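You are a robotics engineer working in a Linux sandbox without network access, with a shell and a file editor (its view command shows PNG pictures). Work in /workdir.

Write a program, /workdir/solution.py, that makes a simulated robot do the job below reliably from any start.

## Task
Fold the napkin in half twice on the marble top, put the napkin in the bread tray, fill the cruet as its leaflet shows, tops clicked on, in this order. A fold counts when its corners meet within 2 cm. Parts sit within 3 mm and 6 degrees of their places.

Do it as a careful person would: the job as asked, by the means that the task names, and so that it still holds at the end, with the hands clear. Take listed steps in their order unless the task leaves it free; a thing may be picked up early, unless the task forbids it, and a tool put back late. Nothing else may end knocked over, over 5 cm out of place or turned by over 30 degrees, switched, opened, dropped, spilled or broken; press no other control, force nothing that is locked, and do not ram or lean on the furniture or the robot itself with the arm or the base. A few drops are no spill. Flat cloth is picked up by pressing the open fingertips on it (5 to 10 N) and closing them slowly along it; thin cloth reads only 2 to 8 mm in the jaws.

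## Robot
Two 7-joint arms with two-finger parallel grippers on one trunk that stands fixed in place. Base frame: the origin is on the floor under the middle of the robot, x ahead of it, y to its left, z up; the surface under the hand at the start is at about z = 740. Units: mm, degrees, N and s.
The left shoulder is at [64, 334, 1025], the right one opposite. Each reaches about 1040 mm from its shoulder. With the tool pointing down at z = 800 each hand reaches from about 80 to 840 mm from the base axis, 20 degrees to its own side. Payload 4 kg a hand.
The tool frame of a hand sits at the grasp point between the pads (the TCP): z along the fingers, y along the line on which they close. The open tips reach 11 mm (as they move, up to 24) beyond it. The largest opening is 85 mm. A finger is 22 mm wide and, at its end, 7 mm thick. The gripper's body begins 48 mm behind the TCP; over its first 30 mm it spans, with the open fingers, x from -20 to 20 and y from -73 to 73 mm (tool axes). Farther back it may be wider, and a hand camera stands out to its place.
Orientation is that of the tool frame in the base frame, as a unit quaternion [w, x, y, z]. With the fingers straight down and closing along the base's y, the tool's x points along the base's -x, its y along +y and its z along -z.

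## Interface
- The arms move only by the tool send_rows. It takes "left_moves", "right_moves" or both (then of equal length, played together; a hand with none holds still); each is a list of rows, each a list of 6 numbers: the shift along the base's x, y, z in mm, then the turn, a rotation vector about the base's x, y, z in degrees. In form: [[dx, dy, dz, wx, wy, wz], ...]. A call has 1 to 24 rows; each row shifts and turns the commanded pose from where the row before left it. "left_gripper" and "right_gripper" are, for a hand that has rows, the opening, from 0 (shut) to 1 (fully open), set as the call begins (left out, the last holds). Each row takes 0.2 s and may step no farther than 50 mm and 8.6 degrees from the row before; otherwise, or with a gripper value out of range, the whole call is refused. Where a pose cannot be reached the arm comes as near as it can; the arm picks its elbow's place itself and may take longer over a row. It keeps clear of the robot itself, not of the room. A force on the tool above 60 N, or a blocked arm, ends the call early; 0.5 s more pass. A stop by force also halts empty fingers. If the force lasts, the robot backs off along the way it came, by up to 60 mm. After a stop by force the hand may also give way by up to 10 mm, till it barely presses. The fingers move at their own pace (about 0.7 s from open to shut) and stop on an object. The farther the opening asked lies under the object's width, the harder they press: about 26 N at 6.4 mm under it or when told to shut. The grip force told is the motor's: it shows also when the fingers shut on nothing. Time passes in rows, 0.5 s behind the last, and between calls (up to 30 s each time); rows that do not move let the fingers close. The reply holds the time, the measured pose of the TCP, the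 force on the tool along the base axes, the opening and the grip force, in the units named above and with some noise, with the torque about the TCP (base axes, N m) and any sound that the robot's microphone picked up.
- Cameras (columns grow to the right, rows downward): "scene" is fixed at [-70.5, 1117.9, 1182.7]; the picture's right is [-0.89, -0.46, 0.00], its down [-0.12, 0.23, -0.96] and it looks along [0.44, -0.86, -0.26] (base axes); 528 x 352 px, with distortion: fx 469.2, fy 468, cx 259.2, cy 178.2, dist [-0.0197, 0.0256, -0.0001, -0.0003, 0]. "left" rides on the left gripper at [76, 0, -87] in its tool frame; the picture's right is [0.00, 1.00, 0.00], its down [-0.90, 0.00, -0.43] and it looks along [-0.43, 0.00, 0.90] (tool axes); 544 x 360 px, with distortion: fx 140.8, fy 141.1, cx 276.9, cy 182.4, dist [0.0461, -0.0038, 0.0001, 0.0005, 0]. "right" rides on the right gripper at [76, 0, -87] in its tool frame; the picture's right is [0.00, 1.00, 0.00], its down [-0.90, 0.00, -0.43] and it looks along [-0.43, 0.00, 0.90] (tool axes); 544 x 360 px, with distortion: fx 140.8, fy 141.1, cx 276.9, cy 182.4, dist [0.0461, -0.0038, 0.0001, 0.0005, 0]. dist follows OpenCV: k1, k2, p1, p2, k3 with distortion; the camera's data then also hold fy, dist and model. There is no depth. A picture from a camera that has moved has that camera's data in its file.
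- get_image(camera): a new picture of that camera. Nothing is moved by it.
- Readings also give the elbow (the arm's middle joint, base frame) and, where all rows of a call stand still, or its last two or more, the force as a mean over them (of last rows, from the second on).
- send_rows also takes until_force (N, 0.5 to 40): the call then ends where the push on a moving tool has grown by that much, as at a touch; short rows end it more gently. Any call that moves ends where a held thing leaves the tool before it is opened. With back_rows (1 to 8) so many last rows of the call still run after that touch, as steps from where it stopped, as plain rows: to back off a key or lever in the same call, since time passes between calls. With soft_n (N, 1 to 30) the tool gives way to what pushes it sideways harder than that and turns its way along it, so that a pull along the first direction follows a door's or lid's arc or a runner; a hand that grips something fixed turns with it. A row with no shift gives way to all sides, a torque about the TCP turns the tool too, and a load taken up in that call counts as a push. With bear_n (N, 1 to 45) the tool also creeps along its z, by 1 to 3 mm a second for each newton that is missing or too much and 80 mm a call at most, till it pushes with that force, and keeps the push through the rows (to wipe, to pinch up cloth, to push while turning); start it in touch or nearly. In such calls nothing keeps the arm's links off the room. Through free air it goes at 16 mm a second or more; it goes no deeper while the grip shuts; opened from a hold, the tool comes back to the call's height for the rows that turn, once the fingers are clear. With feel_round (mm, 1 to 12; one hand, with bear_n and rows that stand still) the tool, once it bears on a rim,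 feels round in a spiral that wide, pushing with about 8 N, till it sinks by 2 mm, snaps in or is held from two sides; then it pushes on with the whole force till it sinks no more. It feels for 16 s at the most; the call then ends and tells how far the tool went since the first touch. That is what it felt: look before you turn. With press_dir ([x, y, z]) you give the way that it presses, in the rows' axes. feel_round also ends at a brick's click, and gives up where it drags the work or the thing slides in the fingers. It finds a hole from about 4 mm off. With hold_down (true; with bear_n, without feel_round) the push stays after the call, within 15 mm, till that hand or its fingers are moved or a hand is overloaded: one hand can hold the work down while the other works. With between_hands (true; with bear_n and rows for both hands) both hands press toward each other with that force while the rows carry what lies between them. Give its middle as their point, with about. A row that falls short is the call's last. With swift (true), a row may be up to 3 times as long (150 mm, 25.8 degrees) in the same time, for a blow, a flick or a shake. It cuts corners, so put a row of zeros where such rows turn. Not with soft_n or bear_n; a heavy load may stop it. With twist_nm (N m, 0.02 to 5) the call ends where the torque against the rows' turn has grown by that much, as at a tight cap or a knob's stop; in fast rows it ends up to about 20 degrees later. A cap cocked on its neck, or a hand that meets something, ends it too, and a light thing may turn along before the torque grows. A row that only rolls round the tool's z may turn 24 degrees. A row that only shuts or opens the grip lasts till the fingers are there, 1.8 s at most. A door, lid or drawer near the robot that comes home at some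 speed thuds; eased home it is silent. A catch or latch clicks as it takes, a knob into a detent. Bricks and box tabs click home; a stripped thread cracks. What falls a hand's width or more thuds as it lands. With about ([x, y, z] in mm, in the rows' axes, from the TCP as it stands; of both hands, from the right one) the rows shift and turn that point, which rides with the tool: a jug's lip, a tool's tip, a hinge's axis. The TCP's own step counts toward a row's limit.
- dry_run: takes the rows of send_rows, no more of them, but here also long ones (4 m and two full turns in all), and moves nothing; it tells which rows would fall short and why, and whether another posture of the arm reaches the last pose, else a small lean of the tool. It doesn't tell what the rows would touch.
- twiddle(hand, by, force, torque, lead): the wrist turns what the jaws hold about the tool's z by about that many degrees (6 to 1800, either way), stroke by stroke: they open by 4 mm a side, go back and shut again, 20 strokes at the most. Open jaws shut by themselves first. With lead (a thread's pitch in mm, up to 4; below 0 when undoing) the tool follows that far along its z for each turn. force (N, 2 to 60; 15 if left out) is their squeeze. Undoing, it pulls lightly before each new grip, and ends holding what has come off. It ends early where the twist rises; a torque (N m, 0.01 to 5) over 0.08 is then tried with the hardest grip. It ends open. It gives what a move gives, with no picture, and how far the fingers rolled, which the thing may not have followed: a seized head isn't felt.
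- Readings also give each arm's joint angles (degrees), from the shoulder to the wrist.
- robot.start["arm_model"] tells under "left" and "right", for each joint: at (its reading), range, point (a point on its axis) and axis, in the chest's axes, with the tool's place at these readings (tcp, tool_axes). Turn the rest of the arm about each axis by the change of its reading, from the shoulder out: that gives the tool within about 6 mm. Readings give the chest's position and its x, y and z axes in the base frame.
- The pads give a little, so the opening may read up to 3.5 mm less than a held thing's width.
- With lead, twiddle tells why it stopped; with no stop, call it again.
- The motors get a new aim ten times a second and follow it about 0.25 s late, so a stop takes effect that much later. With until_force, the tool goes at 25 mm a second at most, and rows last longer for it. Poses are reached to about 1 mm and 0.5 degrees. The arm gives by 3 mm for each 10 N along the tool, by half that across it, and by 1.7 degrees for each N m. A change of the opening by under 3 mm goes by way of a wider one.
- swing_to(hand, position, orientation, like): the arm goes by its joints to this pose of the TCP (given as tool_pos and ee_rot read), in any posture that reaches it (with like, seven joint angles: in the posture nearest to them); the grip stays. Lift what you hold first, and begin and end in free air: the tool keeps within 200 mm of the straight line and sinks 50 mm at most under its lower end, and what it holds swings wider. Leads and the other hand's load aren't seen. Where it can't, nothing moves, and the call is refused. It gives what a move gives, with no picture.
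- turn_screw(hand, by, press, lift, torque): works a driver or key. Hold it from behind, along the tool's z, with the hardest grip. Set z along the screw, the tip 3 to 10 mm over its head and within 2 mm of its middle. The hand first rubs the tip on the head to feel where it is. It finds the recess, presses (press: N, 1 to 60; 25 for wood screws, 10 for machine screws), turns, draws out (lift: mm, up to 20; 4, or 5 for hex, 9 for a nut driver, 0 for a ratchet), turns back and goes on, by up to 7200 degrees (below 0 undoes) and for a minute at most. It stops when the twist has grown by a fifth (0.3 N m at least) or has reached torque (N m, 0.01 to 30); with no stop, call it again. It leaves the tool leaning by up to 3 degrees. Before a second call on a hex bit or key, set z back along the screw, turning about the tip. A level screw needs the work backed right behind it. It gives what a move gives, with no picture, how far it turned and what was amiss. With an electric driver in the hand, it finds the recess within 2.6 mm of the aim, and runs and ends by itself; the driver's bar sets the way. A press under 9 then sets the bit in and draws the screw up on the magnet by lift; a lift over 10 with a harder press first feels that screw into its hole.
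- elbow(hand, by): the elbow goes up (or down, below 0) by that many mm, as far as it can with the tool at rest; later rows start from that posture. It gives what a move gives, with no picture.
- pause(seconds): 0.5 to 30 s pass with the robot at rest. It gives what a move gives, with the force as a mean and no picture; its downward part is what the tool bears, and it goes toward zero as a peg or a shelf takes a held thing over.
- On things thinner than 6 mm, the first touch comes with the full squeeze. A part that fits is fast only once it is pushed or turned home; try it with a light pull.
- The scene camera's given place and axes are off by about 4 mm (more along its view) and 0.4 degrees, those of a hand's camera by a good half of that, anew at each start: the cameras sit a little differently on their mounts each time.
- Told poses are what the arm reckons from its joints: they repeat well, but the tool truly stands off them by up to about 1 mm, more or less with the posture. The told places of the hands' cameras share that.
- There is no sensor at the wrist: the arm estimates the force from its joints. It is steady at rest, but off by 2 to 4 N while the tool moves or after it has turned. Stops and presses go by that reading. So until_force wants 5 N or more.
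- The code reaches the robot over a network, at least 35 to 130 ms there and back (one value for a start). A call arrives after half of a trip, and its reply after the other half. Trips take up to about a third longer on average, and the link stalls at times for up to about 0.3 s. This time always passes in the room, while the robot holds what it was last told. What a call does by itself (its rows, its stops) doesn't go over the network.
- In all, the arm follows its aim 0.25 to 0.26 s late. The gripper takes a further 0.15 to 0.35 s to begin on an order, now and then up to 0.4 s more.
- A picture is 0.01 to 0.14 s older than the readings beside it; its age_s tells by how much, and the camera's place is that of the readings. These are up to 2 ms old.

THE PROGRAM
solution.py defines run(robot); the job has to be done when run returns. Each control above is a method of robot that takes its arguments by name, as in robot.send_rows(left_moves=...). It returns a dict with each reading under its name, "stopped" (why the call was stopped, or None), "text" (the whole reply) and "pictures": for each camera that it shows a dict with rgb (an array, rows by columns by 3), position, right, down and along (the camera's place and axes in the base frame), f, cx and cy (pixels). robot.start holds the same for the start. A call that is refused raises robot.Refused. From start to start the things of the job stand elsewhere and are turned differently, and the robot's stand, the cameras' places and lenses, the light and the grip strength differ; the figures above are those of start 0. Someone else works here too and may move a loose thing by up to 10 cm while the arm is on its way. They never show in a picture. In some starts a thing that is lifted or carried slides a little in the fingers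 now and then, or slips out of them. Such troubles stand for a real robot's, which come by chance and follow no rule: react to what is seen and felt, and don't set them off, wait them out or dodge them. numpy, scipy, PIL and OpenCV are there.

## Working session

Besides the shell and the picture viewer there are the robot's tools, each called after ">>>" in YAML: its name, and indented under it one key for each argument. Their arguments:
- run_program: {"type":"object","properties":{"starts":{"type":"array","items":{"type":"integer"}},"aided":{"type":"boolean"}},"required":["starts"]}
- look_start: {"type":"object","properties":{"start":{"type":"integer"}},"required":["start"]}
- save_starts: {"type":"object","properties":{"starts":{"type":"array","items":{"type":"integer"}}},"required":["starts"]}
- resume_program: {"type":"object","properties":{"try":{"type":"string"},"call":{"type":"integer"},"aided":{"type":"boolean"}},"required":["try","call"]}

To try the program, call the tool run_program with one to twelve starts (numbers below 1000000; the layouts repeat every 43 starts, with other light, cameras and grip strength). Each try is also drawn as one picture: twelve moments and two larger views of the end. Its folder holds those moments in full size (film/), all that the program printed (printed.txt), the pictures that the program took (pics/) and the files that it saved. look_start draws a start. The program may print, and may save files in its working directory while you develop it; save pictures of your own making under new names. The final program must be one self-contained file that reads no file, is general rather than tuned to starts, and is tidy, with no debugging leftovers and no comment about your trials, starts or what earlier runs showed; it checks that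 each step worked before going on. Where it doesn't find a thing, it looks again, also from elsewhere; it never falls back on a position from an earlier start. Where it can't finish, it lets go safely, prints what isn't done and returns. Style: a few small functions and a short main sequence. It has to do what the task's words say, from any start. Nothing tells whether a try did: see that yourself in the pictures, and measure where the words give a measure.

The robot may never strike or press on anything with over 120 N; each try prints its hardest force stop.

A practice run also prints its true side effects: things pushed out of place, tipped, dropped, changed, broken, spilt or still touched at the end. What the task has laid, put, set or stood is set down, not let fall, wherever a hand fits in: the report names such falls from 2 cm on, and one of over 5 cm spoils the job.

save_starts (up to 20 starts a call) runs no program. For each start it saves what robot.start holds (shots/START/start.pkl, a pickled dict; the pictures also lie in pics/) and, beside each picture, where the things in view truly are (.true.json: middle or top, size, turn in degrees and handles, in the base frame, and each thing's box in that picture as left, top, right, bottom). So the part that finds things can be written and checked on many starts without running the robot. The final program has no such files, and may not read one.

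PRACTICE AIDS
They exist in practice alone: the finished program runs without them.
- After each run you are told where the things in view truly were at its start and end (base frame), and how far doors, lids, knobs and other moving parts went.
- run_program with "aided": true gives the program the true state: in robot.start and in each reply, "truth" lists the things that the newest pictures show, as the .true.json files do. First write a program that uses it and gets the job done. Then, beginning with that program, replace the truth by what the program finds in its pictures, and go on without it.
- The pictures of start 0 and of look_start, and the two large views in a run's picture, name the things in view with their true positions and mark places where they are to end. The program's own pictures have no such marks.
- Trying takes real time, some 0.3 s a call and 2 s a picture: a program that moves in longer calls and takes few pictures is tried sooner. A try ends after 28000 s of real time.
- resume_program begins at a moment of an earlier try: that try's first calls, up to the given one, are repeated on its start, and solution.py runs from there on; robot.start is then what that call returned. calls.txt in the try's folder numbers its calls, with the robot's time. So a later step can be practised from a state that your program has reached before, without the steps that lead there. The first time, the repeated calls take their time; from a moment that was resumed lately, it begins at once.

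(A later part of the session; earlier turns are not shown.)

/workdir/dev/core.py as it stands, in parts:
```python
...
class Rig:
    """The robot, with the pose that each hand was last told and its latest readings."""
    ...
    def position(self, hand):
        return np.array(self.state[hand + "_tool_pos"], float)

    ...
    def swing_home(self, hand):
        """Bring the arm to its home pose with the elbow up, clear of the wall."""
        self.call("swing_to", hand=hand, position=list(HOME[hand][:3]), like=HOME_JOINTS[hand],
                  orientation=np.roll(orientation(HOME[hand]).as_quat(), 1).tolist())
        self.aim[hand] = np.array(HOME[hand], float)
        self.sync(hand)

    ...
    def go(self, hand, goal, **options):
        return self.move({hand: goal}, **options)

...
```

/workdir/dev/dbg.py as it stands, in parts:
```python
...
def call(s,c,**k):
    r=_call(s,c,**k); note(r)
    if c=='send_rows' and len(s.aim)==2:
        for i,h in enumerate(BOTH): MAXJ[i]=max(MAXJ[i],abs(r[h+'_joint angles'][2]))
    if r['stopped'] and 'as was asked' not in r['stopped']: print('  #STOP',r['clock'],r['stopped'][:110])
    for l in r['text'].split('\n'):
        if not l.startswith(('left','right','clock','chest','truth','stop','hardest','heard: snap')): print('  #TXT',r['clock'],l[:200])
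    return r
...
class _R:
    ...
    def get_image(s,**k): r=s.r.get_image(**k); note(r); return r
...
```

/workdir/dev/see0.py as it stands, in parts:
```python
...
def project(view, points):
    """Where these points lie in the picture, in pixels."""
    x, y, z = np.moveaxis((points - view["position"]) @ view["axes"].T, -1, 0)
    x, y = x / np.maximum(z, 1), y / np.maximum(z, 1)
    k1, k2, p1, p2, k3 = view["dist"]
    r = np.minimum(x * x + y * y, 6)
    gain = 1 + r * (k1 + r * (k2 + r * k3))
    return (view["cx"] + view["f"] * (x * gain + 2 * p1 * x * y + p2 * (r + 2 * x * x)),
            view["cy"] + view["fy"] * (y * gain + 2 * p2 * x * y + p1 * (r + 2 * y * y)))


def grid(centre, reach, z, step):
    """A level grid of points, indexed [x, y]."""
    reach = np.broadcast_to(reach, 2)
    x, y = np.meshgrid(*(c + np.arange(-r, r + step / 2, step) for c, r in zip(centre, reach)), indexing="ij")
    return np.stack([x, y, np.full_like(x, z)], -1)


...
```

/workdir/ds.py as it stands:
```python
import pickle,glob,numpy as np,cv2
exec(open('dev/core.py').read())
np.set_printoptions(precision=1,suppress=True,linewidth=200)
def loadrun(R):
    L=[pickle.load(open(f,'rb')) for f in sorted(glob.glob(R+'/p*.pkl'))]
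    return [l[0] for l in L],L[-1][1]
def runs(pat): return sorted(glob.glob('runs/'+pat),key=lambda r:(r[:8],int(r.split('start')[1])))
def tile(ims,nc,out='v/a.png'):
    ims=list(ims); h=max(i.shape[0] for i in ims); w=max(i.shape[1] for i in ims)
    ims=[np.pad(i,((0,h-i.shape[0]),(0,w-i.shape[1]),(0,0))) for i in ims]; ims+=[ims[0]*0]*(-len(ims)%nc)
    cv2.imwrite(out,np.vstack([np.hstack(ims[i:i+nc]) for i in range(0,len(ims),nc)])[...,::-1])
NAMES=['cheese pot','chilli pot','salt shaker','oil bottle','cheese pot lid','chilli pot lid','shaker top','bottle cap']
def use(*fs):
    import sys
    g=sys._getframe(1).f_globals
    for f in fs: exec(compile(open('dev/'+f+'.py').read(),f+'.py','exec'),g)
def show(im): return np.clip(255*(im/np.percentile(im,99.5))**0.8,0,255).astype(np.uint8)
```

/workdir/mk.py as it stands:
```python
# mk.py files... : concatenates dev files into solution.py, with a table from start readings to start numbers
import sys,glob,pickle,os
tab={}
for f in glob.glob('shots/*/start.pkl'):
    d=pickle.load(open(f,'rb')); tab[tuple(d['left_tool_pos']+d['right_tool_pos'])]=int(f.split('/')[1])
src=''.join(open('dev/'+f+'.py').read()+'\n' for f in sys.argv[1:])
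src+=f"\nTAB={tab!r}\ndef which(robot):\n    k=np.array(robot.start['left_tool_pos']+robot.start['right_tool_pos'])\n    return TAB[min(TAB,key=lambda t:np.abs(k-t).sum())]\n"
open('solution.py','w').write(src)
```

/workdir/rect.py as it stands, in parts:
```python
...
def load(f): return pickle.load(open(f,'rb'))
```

View /workdir/runs/018_start47/film.png

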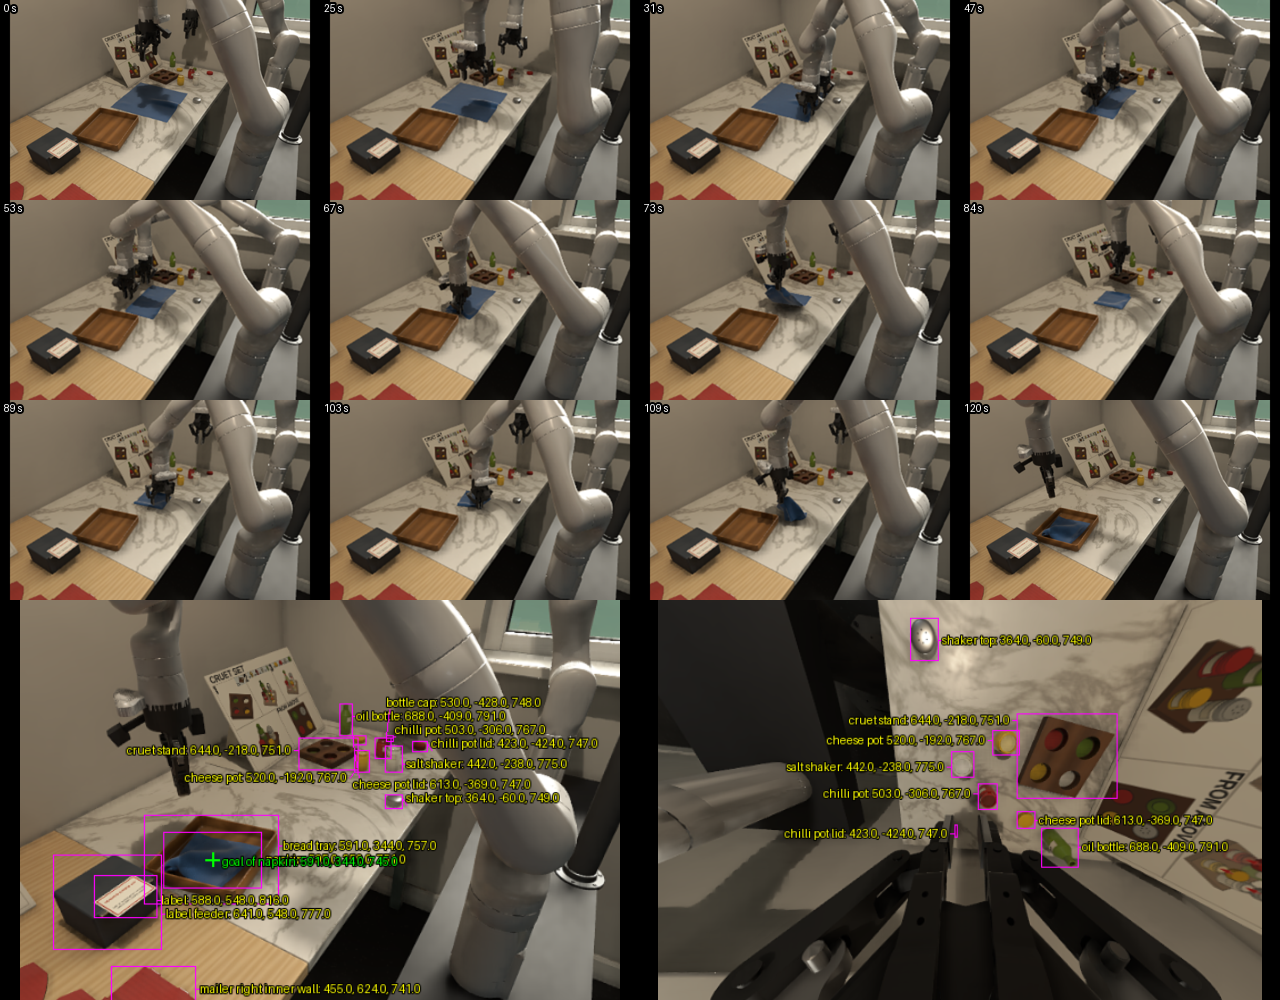

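```bash
cd /workdir && cat > dev/e12.py <<'E'
def run(robot):
    r=Rig(robot); r.swing_home('left'); r.swing_home('right'); h='right'
    def s(t): print(t,r.state['clock'],np.array(r.state[h+'_joint angles']),r.state[h+'_elbow'],r.position(h)-r.aim[h][:3])
    s('home'); print([k for k in r.state])
    for p in [(500,-250,935,-90,0),(500,-250,935,-180,0),(500,-250,935,-270,0),(500,-250,935,-330,0),(500,-250,935,-30,0),(500,-250,935,-90,0),(300,-250,935,-90,0),(300,-400,935,-90,0),(700,-400,935,-90,0),(700,-100,935,-90,0),(400,-100,935,-180,0),(400,-380,935,-90,-20),(760,-300,935,-180,20),(500,-250,935,-90,0)]:
        r.go(h,p); s(p)
    r.call('elbow',hand=h,by=100); s('elbow')
    r.go(h,(330,-230,890,-90)); s('a');r.go(h,(630,-380,890,-180)); s('b'); r.go(h,(330,-200,890,-180)); s('c')
    r.call('elbow',hand=h,by=100); s('elbow')
    r.go(h,(900,-200,890,-180)); s('far');r.go(h,(600,-200,890,-180)); s('back')
E
sed -i "s/'hardest','heard: snap'/'hardest','heard: snap','head pan'/" dev/dbg.py; python3 mk.py core dbg e12
```

```text
(no output)
```

>>> run_program:
  starts: [10]
  aided: true

```text
start 10: the program ran to its end; ended at 88 s after 24 calls; force stops 0; side effects: none; picture: runs/022_start10/film.png
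truly, at the start (base frame, mm): napkin middle [515.0, -89.0, 741.0], its own corners [[355.0, 40.0, 741.0], [377.0, -241.0, 741.0], [675.0, -227.0, 741.0], [651.0, 70.0, 741.0]], 99% lying open; marble top top [593.0, -115.0, 740.0], turned -90.0 degrees; tray top [483.0, 247.0, 745.0], turned -98.0 degrees; cruet stand middle [599.0, -355.0, 751.0], turned 164.0 degrees; oil bottle middle [558.0, -490.0, 791.0], turned 64.0 degrees; salt shaker middle [442.0, -397.0, 775.0], turned -146.0 degrees; chilli pot middle [412.0, -271.0, 767.0], turned 20.0 degrees; cheese pot middle [365.0, -356.0, 767.0], turned -97.0 degrees; bottle cap middle [329.0, -271.0, 748.0], turned 165.0 degrees; shaker top middle [364.0, -470.0, 749.0], turned -58.0 degrees; chilli pot lid middle [296.0, -545.0, 747.0], turned 134.0 degrees; cheese pot lid middle [462.0, -534.0, 747.0], turned 67.0 degrees; bread tray middle [483.0, 247.0, 757.0], turned -98.0 degrees
truly, at the end (base frame, mm): napkin middle [515.0, -89.0, 741.0], its own corners [[355.0, 40.0, 741.0], [377.0, -241.0, 741.0], [675.0, -227.0, 741.0], [651.0, 70.0, 741.0]], 99% lying open; marble top top [593.0, -115.0, 740.0], turned -90.0 degrees; tray top [483.0, 247.0, 745.0], turned -98.0 degrees; cruet stand middle [599.0, -355.0, 751.0], turned 164.0 degrees; oil bottle middle [558.0, -490.0, 791.0], turned 64.0 degrees; salt shaker middle [442.0, -397.0, 775.0], turned -146.0 degrees; chilli pot middle [412.0, -271.0, 767.0], turned 20.0 degrees; cheese pot middle [365.0, -356.0, 767.0], turned -97.0 degrees; bottle cap middle [329.0, -271.0, 748.0], turned 165.0 degrees; shaker top middle [364.0, -470.0, 749.0], turned -58.0 degrees; chilli pot lid middle [296.0, -545.0, 747.0], turned 134.0 degrees; cheese pot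 lid middle [462.0, -534.0, 747.0], turned 67.0 degrees; label middle [538.0, 448.0, 816.0], turned -90.0 degrees; bread tray middle [483.0, 247.0, 757.0], turned -98.0 degrees; label feeder middle [591.0, 448.0, 777.0], turned -90.0 degrees; mailer right inner wall middle [405.0, 524.0, 741.0], turned to 0.0 degrees (shut 90.0, open 0.0)
truly, parts that move: mailer right inner wall turns from 90 (shut) to 0 (open) degrees: 0 at the start, 0 to 0 on the way, 0 at the end
 'left_grasp_force', 'left_joint angles', 'left_elbow', 'right_tool_pos', 'right_ee_rot', 'right_contact_force', 'right_wrist_torque', 'right_finger_gap', 'right_grasp_force', 'right_joint angles', 'right_elbow', 'chest position', 'chest axes', 'truth', 'pictures']
(500, -250, 935, -90, 0) 26.8 [ 8.5 25.1 -2.  95.7  0.7 59.4 79.2] [237.0, -308.9, 1406.1] [-0.4 -0.8  0.6]
(500, -250, 935, -180, 0) 30.1 [22.4 25.2 17.9 96.4 -8.9 59.9 -1.6] [230.1, -265.9, 1405.1] [-0.7 -0.7  0.9]
(500, -250, 935, -270, 0) 33.4 [ 37.8  27.9  40.6  97.6 -20.3  61.5 -80.9] [223.1, -213.0, 1395.2] [-0.2  0.   0.7]
(500, -250, 935, -330, 0) 36.5 [  47.4   33.    57.3   97.6  -29.9   65.9 -131.7] [224.1, -163.9, 1375.0] [-0.2  0.7  0.5]
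(500, -250, 935, -30, 0) 46.2 [ -2.   26.5 -17.7  95.3   9.1  59.8 131.8] [246.2, -342.0, 1401.9] [ 0.1  0.8 -0.5]
(500, -250, 935, -90, 0) 48.5 [ 8.6 25.3 -1.9 95.5  0.6 59.6 79.7] [237.8, -308.0, 1405.0] [0.1 0.  0. ]
(300, -250, 935, -90, 0) 50.3 [ 11.8   1.8  -6.3 128.   -0.1  50.3  72.5] [73.1, -333.2, 1445.1] [-0.2  0.5 -0.4]
(300, -400, 935, -90, 0) 51.8 [ -6.3   1.2  10.7 128.5  -0.4  50.8 107.4] [68.9, -336.8, 1445.0] [-0.3 -0.2  0.3]
(700, -400, 935, -90, 0) 54.5 [-3.8 52.7  7.7 43.7 -6.1 84.5 99.3] [394.0, -357.9, 1279.0] [ 0.5 -0.2  0.7]
(700, -100, 935, -90, 0) 56.7 [21.3 61.2  8.1 25.7 -7.1 93.8 72.3] [405.9, -201.2, 1227.0] [ 0.2  0.5 -0.3]
(400, -100, 935, -180, 0) 60.0 [ 56.3  21.7  30.6 104.2 -13.4  57.2 -19.9] [153.1, -201.9, 1415.0] [-0.7  0.2  0.5]
(400, -380, 935, -90, -20) 63.3 [ 26.7  15.   21.8 116.5  17.9  53.1  73.4] [161.9, -285.0, 1431.0] [0.  0.2 0.4]
(760, -300, 935, -180, 20) 67.6 [ 18.4  47.1  34.2  64.6 -31.   55.8  16. ] [356.9, -238.0, 1309.0] [-0.1 -0.7  0.4]
(500, -250, 935, -90, 0) 71.8 [19.  25.  12.7 96.3 -6.4 59.5 86. ] [230.9, -277.0, 1406.2] [-0.4  0.2  0.2]
elbow 72.7 [19.  25.  12.7 96.3 -6.4 59.5 86. ] [230.9, -277.0, 1406.2] [-0.3  0.1  0.2]
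a 74.2 [ 27.9  11.1   9.  128.3  -2.7  40.7  73.1] [134.9, -296.9, 1437.9] [-0.4  0.5  0.1]
b 77.6 [ 11.2  45.6  32.6  72.6 -24.9  69.   22.9] [359.0, -277.0, 1317.0] [ 0.1  0.8 -0.1]
c 79.9 [ 56.8  13.7  37.8 127.3 -13.1  42.2  -9.5] [121.9, -247.1, 1433.0] [-0.7  0.4  0.3]
elbow 80.8 [ 56.4  13.9  37.7 127.1 -13.4  42.5  -9. ] [123.9, -245.9, 1431.9] [0.4 0.3 0.3]
far 85.0 [ 10.9  74.8  32.2   2.2 -32.2 102.5  -9.4] [461.2, -258.9, 1132.1] [-133.9    0.7    1.3]
back 88.0 [ 43.5  28.5  37.  106.1 -22.   52.    4.2] [212.9, -194.0, 1393.1] [-137.     0.5   -0.4]
```

```bash
cd /workdir && cat > dev/core.py <<'E'
"""Fold the napkin twice, lay it in the bread tray, fill the cruet and click its tops on.

Lengths are in mm and angles in degrees, in the base frame. A pose is (x, y, z, yaw, lean):
the tool points down, is turned by yaw and leans about the line on which its fingers close.
"""
from collections import namedtuple

import cv2
import numpy as np
from scipy.optimize import least_squares
from scipy.spatial.transform import Rotation

TABLE, TRAVEL = 740.0, 935.0
UP = np.array([0.0, 0.0, 1.0])
BOTH = ("left", "right")
SHOULDER = {"left": np.array([64, 334, 1025]), "right": np.array([64, -334, 1025])}
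HOME = {"left": (450, 300, 1000, -90, 0), "right": (450, -300, 1000, -90, 0)}
HOME_JOINTS = {"left": [4, 14, 0, 99, 0, 67, -94], "right": [4, 14, 0, 99, 0, 67, 86]}
ARM_REACH, HAND_LENGTH = 722, 309


class GiveUp(Exception):
    """A step can't be done."""


# ---------------------------------------------------------------- motion

def heading(angle):
    """The level unit vector at this angle from the x axis."""
    return np.array([np.cos(np.radians(angle)), np.sin(np.radians(angle))])


def bearing(vector):
    return np.degrees(np.arctan2(vector[1], vector[0]))


def distance(a, b):
    """The level distance between points."""
    return np.linalg.norm(np.asarray(a)[..., :2] - np.asarray(b)[..., :2], axis=-1)


def orientation(pose):
    return Rotation.from_euler("ZY", [pose[3], pose[4] + 180], degrees=True)


def tip_length(gap):
    """How far the fingertips reach beyond the TCP at this opening."""
    return 24 - 13 * (max(gap - 10, 0) / 75) ** 2


def spare_reach(hand, pose):
    wrist = pose[:3] - orientation(pose).apply(HAND_LENGTH * UP)
    return ARM_REACH - np.linalg.norm(wrist - SHOULDER[hand])


def within_reach(hand, pose):
    """The pose, drawn back along x as far as the arm needs."""
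    pose = np.array(pose, float)
    while spare_reach(hand, pose) < 10 and pose[0] > 300:
        pose[0] -= 5
    return pose


class Rig:
    """The robot, with the pose that each hand was last told and its latest readings."""

    def __init__(self, robot):
        self.robot, self.state = robot, robot.start
        self.aim, self.turn = {}, {}
        self.camera_error = {hand: np.zeros(6) for hand in BOTH}

    def call(self, control, **arguments):
        self.state = getattr(self.robot, control)(**arguments)
        return self.state

    def position(self, hand):
        return np.array(self.state[hand + "_tool_pos"], float)

    def rotation(self, hand):
        return Rotation.from_quat(np.roll(self.state[hand + "_ee_rot"], -1))

    def gap(self, hand):
        return self.state[hand + "_finger_gap"]

    def sync(self, hand):
        """Take the measured pose as the aim, its yaw counted as the wrist's range has it."""
        self.turn[hand] = self.rotation(hand)
        axes = self.turn[hand].as_matrix()
        middle = bearing(self.position(hand) - SHOULDER[hand]) - 180
        yaw = (bearing(axes[:, 1]) - 90 - middle + 180) % 360 - 180 + middle
        self.aim[hand] = np.r_[self.position(hand), yaw, np.degrees(np.arcsin(axes[2, 0]))]

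    def swing_home(self, hand):
        """Bring the arm to its home pose with the elbow up, clear of the wall."""
        self.call("swing_to", hand=hand, position=list(HOME[hand][:3]), like=HOME_JOINTS[hand],
                  orientation=np.roll(orientation(HOME[hand]).as_quat(), 1).tolist())
        self.sync(hand)

    def follow(self, paths, gap=None, **options):
        """Take each hand through its poses, one a row. Returns why it stopped, or None."""
        for hand, poses in paths.items():
            rows = options[hand + "_moves"] = []
            for pose in poses:
                turn = (orientation(pose) * self.turn[hand].inv()).as_rotvec(degrees=True)
                rows.append(np.r_[pose[:3] - self.aim[hand][:3], turn].tolist())
                self.aim[hand], self.turn[hand] = np.array(pose, float), orientation(pose)
            if gap is not None:
                options[hand + "_gripper"] = float(np.clip(gap / 85, 0, 1))
        stopped = self.call("send_rows", **options)["stopped"]
        for hand in paths:
            if stopped or "bear_n" in options or distance(self.position(hand), self.aim[hand]) > 6:
                self.sync(hand)
        return stopped

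    def move(self, goals, step=40, rows=1, **options):
        """Take each hand straight to its goal; what a goal leaves out stays as it is."""
        for _ in range(5):
            ways = {hand: np.r_[goal, self.aim[hand][len(goal):]] - self.aim[hand] for hand, goal in goals.items()}
            count = max(rows, *(int(max(np.linalg.norm(way[:3]) / step, np.linalg.norm(way[3:]) / 7)) + 1
                                for way in ways.values()))
            share = np.arange(1, count + 1)[:24, None] / count
            stopped = self.follow({hand: self.aim[hand] + share * way for hand, way in ways.items()}, **options)
            if stopped or count <= 24:
                break
        return stopped

    def go(self, hand, goal, **options):
        return self.move({hand: goal}, **options)

    def shift(self, hands, by=(0, 0), rise=0, **options):
        return self.move({hand: self.aim[hand][:3] + np.r_[by, rise] for hand in hands}, **options)

    def level(self, hands, z, **options):
        return self.move({hand: np.r_[self.aim[hand][:2], z] for hand in hands}, **options)

    def picture(self, hand):
        view = dict(self.robot.get_image(camera=hand)["pictures"][hand])
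        view["axes"] = np.array([view["right"], view["down"], view["along"]], float)
        view["tool"], view["gap"] = (self.position(hand), self.rotation(hand)), self.gap(hand)
        return prepare(corrected(view, self.camera_error[hand]))

E
cat > dev/see.py <<'E'
# ---------------------------------------------------------------- pictures

def corrected(view, error):
    """The view with its camera shifted and turned by this error, given in the tool's axes."""
    shift, turn = view["tool"][1].apply(np.reshape(error, (2, 3)))
    return dict(view, position=view["position"] + shift,
                axes=Rotation.from_rotvec(turn, degrees=True).apply(view["axes"]))


def project(view, points):
    """Where these points lie in the picture, in pixels."""
    x, y, z = np.moveaxis((points - view["position"]) @ view["axes"].T, -1, 0)
    x, y = x / np.maximum(z, 1), y / np.maximum(z, 1)
    k1, k2, p1, p2, k3 = view["dist"]
    r = np.minimum(x * x + y * y, 6)
    gain = 1 + r * (k1 + r * (k2 + r * k3))
    return np.stack([view["cx"] + view["f"] * (x * gain + 2 * p1 * x * y + p2 * (r + 2 * x * x)),
                     view["cy"] + view["fy"] * (y * gain + 2 * p2 * x * y + p1 * (r + 2 * y * y))], -1)


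def hand_boxes(gap):
    """The hand as boxes in the tool frame, by their spans along x, y and z; the first five can hide things."""
    half, tip = gap / 2, tip_length(gap)
    boxes = [((-11, 11), (side * half, side * (half + 9)), (tip - 42, tip)) for side in (-1, 1)]
    boxes += [((-19, 19), (side * half, side * (half / 1.5 + 45)), (-90, tip - 40)) for side in (-1, 1)]
    return boxes + [((-20, 20), (-45, 45), (-90, -48)), ((-38, 38), (-38, 38), (-140, -85)),
                    ((-58, -36), (-25, 25), (-125, -80)), ((38, 98), (-16, 16), (-140, -80)),
                    ((-45, 75), (-45, 45), (-175, -140)), ((-45, 45), (-45, 45), (-360, -175))]


def box_points(box, step):
    sides = [np.linspace(a, b, int(abs(b - a) / step) + 2) for a, b in box]
    return np.stack(np.meshgrid(*sides), -1).reshape(-1, 3)


def prepare(view):
    """Add a mask of what the hand leaves free, and tones: log brightness, redness and blueness, white being zero."""
    free = np.pad(np.ones(np.array(view["rgb"].shape[:2]) - 4, "f4"), 2)
    position, rotation = view["tool"]
    for box in hand_boxes(view["gap"])[:5]:
        outline = project(view, position + rotation.apply(box_points(box, 30)))
        cv2.fillConvexPoly(free, cv2.convexHull(outline.astype("i4")), 0)
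    log = np.log(view["rgb"].astype("f4") + 6)
    tone = np.dstack([log.mean(-1), log[..., 0] - log[..., 1], log[..., 2] - log[..., 1]])
    white = (tone[..., 0] >= np.percentile(tone[..., 0], 60)) & (np.abs(tone[..., 1:]).max(-1) < 0.35)
    return dict(view, tone=tone - np.median(tone[white], axis=0), free=cv2.erode(free, np.ones((3, 3))))


def grid(centre, reach, z, step):
    """A level grid of points, indexed [x, y]."""
    sides = [c + step * np.arange(-int(r / step), int(r / step) + 1) for c, r in zip(centre, np.broadcast_to(reach, 2))]
    return np.stack(np.meshgrid(*sides, [z], indexing="ij"), -1)[:, :, 0]


def overlay(views, points, feature, *arguments):
    """A feature of the tones on a level grid, averaged over the views; near views count most."""
    layers, weights = [], []
    for view in views:
        pixels = project(view, points).astype("f4")
        layers.append(feature(cv2.remap(view["tone"], pixels, None, cv2.INTER_CUBIC), *arguments))
        far = np.linalg.norm(points - view["position"], axis=-1) / 260
        weights.append(cv2.remap(view["free"], pixels, None, cv2.INTER_NEAREST) / (1 + far ** 6))
    return sum(layer * weight for layer, weight in zip(layers, weights)) / (sum(weights) + 1e-4)


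def slope(layer, step):
    along_x, along_y = np.gradient(cv2.GaussianBlur(layer, (0, 0), 0.5 / step), step, axis=(0, 1))
    return along_x + 1j * along_y


def edges(tone, step):
    """The direction across each edge as a doubled angle; faint edges count less."""
    slopes = slope(tone * np.float32([1, 0.6, 0.6]), step)
    return (slopes ** 2).sum(-1) / ((abs(slopes) ** 2).sum(-1) + 0.06 ** 2)


def brightening(tone, step):
    """The direction in which the red channel gets brighter."""
    slopes = slope(tone @ np.float32([1, 2 / 3, -1 / 3]), step)
    return slopes / np.hypot(abs(slopes), 0.06)


def specks(tone, step):
    disc = cv2.getStructuringElement(cv2.MORPH_ELLIPSE, (int(2.6 / step) * 2 + 1,) * 2)
    depth = cv2.morphologyEx(tone[..., 0].copy(), cv2.MORPH_BLACKHAT, disc)
    return depth / (depth + 0.1)


def likeness(tone, hue):
    """How well the tones match a hue, from 0 to 1."""
    colour = tone[..., 1] + 1j * tone[..., 2]
    vivid = np.clip(abs(colour) / 0.12 - 0.8, 0, 1)
    if hue is GREY:
        return 1 - vivid
    return vivid * np.exp(-(np.angle(colour * np.exp(-1j * np.radians(hue)), deg=True) / 18) ** 4)


def correlate(layer, kernel):
    """The mean agreement of a layer with a kernel laid on each of its cells."""
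    kernel = kernel / abs(kernel).sum()
    return sum(cv2.filter2D(part(layer).astype("f4"), -1, part(kernel).astype("f4"), borderType=cv2.BORDER_CONSTANT)
               for part in (np.real, np.imag))


def cells(reach, step):
    """The cells of a kernel, as complex numbers."""
    return grid((0, 0), reach, 0, step) @ [1, 1j, 0]


def ring(at, radius, blur, winding):
    return np.exp(-((abs(at) - radius) / blur) ** 2 + 1j * winding * np.angle(at))


def best_cell(points, scores):
    return points[np.unravel_index(np.argmax(scores), scores.shape)][:2], float(scores.max())


def calibrate(views, sightings, known=None):
    """A camera's error: the one with which landmarks sighted in these views agree, or lie at their known places."""
    def misses(error):
        spots = []
        for view, points in zip(views, sightings):
            true = corrected(view, error)
            rays = (points - view["position"]) @ view["axes"].T @ true["axes"]
            spots.append(true["position"][:2] + rays[:, :2] * (points[:, 2:] - true["position"][2]) / rays[:, 2:])
        spots = np.ma.masked_invalid(spots)
        apart = (spots - spots.mean(0)) / 0.3 if known is None else spots - known
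        return np.r_[apart.filled(0).ravel(), error / [2.5, 2.5, 4, 0.25, 0.25, 0.25]]
    return least_squares(misses, np.zeros(6), loss="soft_l1", f_scale=2).x


# ---------------------------------------------------------------- finding things

RED, BROWN, ORANGE, YELLOW, GREEN, GREY = -8, -35, -50, -77, -107, None
MARBLE_WIDTH, WALL_GAP, LEAFLET_FOOT = 940, 15, 460
STAND_SIDE, STAND_TOP, WELL_FLOOR, TRAY_SIDE, TRAY_TOP = 132, 762, 746, 198, 775

# Grip is the height of the fingertips on a part. Its mark is what shows it from above, with that mark's radius.
Part = namedtuple("Part", "name hue width height grip mark radius")
VESSELS = [Part("cheese pot", YELLOW, 40, 54, 20, "mouth", 14), Part("chilli pot", RED, 40, 54, 20, "mouth", 14),
           Part("salt shaker", GREY, 40, 70, 30, "mouth", 14), Part("oil bottle", GREEN, 40, 102, 40, "mouth", 5.2)]
TOPS = [Part("cheese pot lid", YELLOW, 41, 13, 1.5, "disc", 20), Part("chilli pot lid", RED, 41, 13, 1.5, "disc", 20),
        Part("shaker top", GREY, 41, 18, 1.5, "holes", 7.5), Part("bottle cap", GREEN, 24, 16, 1.5, "disc", 11.7)]
WELL = Part("well", BROWN, 42, 14.7, 0, "rim", 21)
WELLS = np.array([-33 - 33j, -33 + 33j, 33 - 33j, 33 + 33j])  # in the order of VESSELS, as on the leaflet
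SURE = 0.22


def find_marble(views):
    """The x of the marble's front edge and the y of the wall beside it."""
    points = grid((380, -60), (280, 600), TABLE, 2.5)
    brightness = np.median(overlay(views, points, lambda tone: tone[..., 0])[:, 100:-100], axis=1)
    front = np.argmax(brightness[4:] - brightness[:-4]) + 2
    sides = -cv2.blur(overlay(views, points, edges, 2.5)[front + 8:].real.mean(0), (1, 3)).ravel()
    width = round(MARBLE_WIDTH / 2.5)
    return points[front, 0, 0], points[0, np.argmax(sides[:-width] + sides[width:]), 1] - WALL_GAP


def find_square(views, centre, reach, z, side, hue, wells=()):
    """The middle, score and turn (under 90 degrees) of a coloured square with round wells."""
    points = grid(centre, np.add(reach, side * 0.7), z, 2)
    lines, colour, found = overlay(views, points, edges, 2), overlay(views, points, likeness, hue), []
    for turn in range(0, 90, 2):
        spin = complex(*heading(turn))
        at = cells(side * 0.75, 2) / spin
        out = np.maximum(abs(at.real), abs(at.imag)) - side / 2
        outline, face = np.exp(-(out / 2.5) ** 2) * np.sign(abs(at.real) - abs(at.imag)) + 0j, out < 0
        for well in wells:
            outline += ring(at - well, WELL.radius, 2.5, 2)
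            face &= abs(at - well) > WELL.radius
        scores = np.maximum(correlate(lines, outline * spin ** 2), 0) * correlate(colour, 1.0 * face)
        found.append((*best_cell(points, scores), turn))
    return max(found, key=lambda square: square[1])


def find_wells(views, centre, reach):
    """The middles of the stand's wells at their floors, told apart by their colours, or None."""
    middle, score, turn = find_square(views, centre, reach, STAND_TOP, STAND_SIDE, BROWN, WELLS)
    ways = [WELLS * complex(*heading(turn + quarter)) + complex(*middle) for quarter in range(0, 360, 90)]
    ways = [np.c_[wells.real, wells.imag, [WELL_FLOOR] * 4] for wells in ways]

    def agreement(wells):
        return sum(overlay(views, grid(well, 8, WELL_FLOOR, 2), likeness, vessel.hue).mean()
                   for vessel, well in zip(VESSELS, wells))
    return max(ways, key=agreement) if score > SURE else None


def match(views, part, foot, reach, step):
    """A grid round a foot point, and how well the part's mark shows over each of its cells."""
    points = grid(foot, np.add(reach, 30), foot[2] + part.height, step)
    at, blur = cells(28, step), 0.8 + step / 2
    if part.mark == "mouth":
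        kernel = ring(at, part.radius, blur, 1) - 0.6 * ring(at, part.radius + 3.4, blur, 1)
        scores = correlate(overlay(views, points, brightening, step), kernel)
    elif part.mark == "holes":
        layer, kernel = overlay(views, points, specks, step), ring(at, part.radius, blur, 6)
        scores = 2 * np.hypot(correlate(layer, kernel.real), correlate(layer, kernel.imag))
    else:
        kernel = ring(at, part.radius, blur, 2)
        if part.mark == "disc" and len(views) == 1:  # on the camera's side the outline is that of the foot
            to_camera = views[0]["position"] - foot
            aside, sunk = complex(*to_camera[:2]), part.height / to_camera[2]
            below = ring(at - aside * sunk, part.width / 2 * (1 - sunk), blur, 2)
            kernel = np.where((at * aside.conjugate()).real > 0, below, kernel)
        scores = correlate(overlay(views, points, edges, step), kernel)
    if part is not WELL:
        colour = correlate(overlay(views, points, likeness, part.hue), 1.0 * (abs(at) < max(part.radius, 9)))
        scores *= np.clip(1.5 * colour, 0, 1)
    inner = (slice(int(30 / step), -int(30 / step)),) * 2
    return points[inner], scores[inner]


def pinpoint(view, part, foot, reach=8):
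    """The exact foot point of a part that stands about here, or None."""
    points, scores = match([view], part, foot, reach, 0.4)
    weights = np.maximum(scores - 0.93 * scores.max(), 0)
    return np.r_[np.average(points[..., :2], (0, 1), weights), foot[2]] if scores.max() > SURE else None


def find_cloth(views, z=TABLE + 2):
    """The level cells that the napkin covers."""
    points = grid((580, 110), (380, 420), z, 1.5)
    blue = overlay(views, points, lambda tone: tone[..., 2] - tone[..., 1]) > 0.42
    count, labels, sizes, _ = cv2.connectedComponentsWithStats(cv2.morphologyEx(
        blue.astype("u1"), cv2.MORPH_OPEN, np.ones((3, 3))))
    if count < 2 or sizes[1:, cv2.CC_STAT_AREA].max() < 1000:
        raise GiveUp("the napkin is not in sight")
    return points[labels == 1 + np.argmax(sizes[1:, cv2.CC_STAT_AREA])][:, :2]


def corner(cloth, angle):
    """Where the edges that face this way and a quarter turn further meet."""
    sides = np.array([heading(angle), heading(angle + 90)])
    near = distance(cloth, cloth[np.argmax(cloth @ sides.sum(0))]) < 45
    return (cloth[near] @ sides.T).max(0) @ sides


def outline(cloth, angle=0):
    """The napkin's corners (far left, near left, near right, far right) and its turn, which is near this angle."""
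    turn = cv2.minAreaRect(cloth.astype("f4"))[2]
    turn = angle + (turn - angle + 45) % 90 - 45
    corners = np.array([corner(cloth, turn + quarter) for quarter in range(0, 360, 90)])
    ahead, left = [1, -1, -1, 1] @ corners, [1, 1, -1, -1] @ corners
    return corners, bearing(ahead + [left[1], -left[0]])

E
cat > t10.py <<'E'
from ds import *
use('see')
import time
np.set_printoptions(precision=1)
X=np.load('v/cal.npy')
for s,R in enumerate(runs('021*')):
    V,T=loadrun(R); V=[prepare(v) for v in V]; M=T['marble top']['top']
    f,w=find_marble(V[:2]); W=find_wells(V[1:2],(f+320,w+200),(100,130)); S=T['cruet stand']
    Wt=WELLS*complex(*heading(S['yaw']+90))+complex(*S['centre'][:2])
    c,a=outline(find_cloth([V[2]])); ct=np.array(T['napkin']['own_corners'])[[3,0,1,2],:2]
    print(R[-7:],round(f-M[0]+350),round(w-M[1]+485),'wells',abs(W@[1,1j,0]-Wt),'nap',(c-ct).round().ravel(),round(a-bearing([1,-1,-1,1]@ct),1))
    V=[prepare(corrected(v,X[s])) for v in V[3:]]; out=[]; t0=time.time(); taken=[(S['centre'],80)]
    for p in VESSELS+TOPS:
        P,Sc=match(V,p,np.array([f+235,w/2,740]),(215,-w/2-20),1.); c=T[p.name]['centre']; d=distance(P,c)
        for q,r in taken: Sc[distance(P,q)<r]=0
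        out.append('%.2f/%.2f'%(Sc[d<4].max(),Sc[d>12].max())); taken.append((c,32))
    print('     ',' '.join(out),'%.1f'%(time.time()-t0))
E
python3 t10.py
```

```text
_start0 4 -2 wells [4.  5.2 4.  5.1] nap [-1. -3.  1. -2. -3. -9. -1.  3.] 0.6
      0.41/0.07 0.44/0.10 0.46/0.17 0.42/0.07 0.68/0.09 0.00/0.10 0.30/0.23 0.60/0.03 6.6
_start1 -3 2 wells [1.4 0.3 1.9 1.4] nap [-7. -1. -3.  2. -5.  7. -8.  8.] -0.2
      0.44/0.09 0.53/0.08 0.49/0.18 0.38/0.10 0.69/0.14 0.72/0.16 0.53/0.24 0.64/0.10 4.9
_start5 2 0 wells [4.2 4.2 4.2 4.2] nap [ 1. -1.  3.  2.  1.  6. -3.  5.] -0.3
      0.33/0.07 0.58/0.06 0.48/0.16 0.39/0.07 0.66/0.18 0.60/0.29 0.42/0.22 0.65/0.03 6.7
_start8 0 2 wells [10.1 10.1 10.1 10.1] nap [-1. -1. -1.  0. -2.  5. -5.  6.] -0.0
      0.42/0.10 0.50/0.12 0.57/0.22 0.35/0.06 0.72/0.13 0.65/0.11 0.44/0.28 0.56/0.06 6.6
start10 -3 0 wells [3.2 3.2 3.2 3.2] nap [ -5.  -1.  -2.   2.  -3.   8. -15.   7.] -0.5
      0.44/0.08 0.55/0.07 0.47/0.15 0.44/0.14 0.68/0.17 0.66/0.29 0.49/0.22 0.67/0.21 7.1
start15 3 -2 wells [6.  6.3 4.9 5.3] nap [ 1. -3.  2. -2.  0.  3. -3.  3.] 0.0
      0.38/0.12 0.49/0.11 0.61/0.20 0.43/0.07 0.56/0.15 0.66/0.20 0.36/0.26 0.54/0.08 5.7
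start16 -3 0 wells [5.9 4.9 5.4 4.3] nap [ 2. -1. -3.  2. -7.  5. -8.  1.] -0.6
      0.36/0.05 0.50/0.06 0.56/0.15 0.31/0.09 0.64/0.13 0.73/0.13 0.38/0.28 0.63/0.09 5.6
start19 -3 2 wells [6.6 6.9 5.5 5.8] nap [-6.  1. -4.  2. -4.  8. -6.  0.] -0.3
      0.45/0.08 0.54/0.11 0.53/0.16 0.28/0.09 0.68/0.13 0.70/0.12 0.38/0.31 0.48/0.16 6.2
start23 0 2 wells [4.3 4.3 4.3 4.3] nap [4. 2. 2. 2. 3. 2. 2. 2.] -0.0
      0.49/0.11 0.50/0.07 0.55/0.16 0.35/0.08 0.66/0.30 0.68/0.11 0.33/0.22 0.65/0.05 6.0
start25 0 0 wells [2.1 2.1 2.1 2.1] nap [-2. -1. -0. -1. -1.  4. -4.  3.] -0.0
      0.39/0.06 0.49/0.08 0.40/0.15 0.34/0.11 0.63/0.17 0.80/0.26 0.42/0.19 0.55/0.22 6.0
start37 2 2 wells [4.1 3.3 3.6 2.6] nap [ 3.  1. -1.  1. -1.  3. -0.  3.] -0.1
      0.42/0.11 0.57/0.10 0.58/0.15 0.45/0.20 0.74/0.17 0.75/0.16 0.40/0.28 0.54/0.06 5.4
start38 -3 0 wells [3. 3. 3. 3.] nap [-1. -3. -0. -0. -1.  3. -3.  2.] -0.3
      0.48/0.06 0.57/0.12 0.52/0.16 0.40/0.07 0.58/0.24 0.75/0.16 0.38/0.29 0.52/0.04 6.8
```

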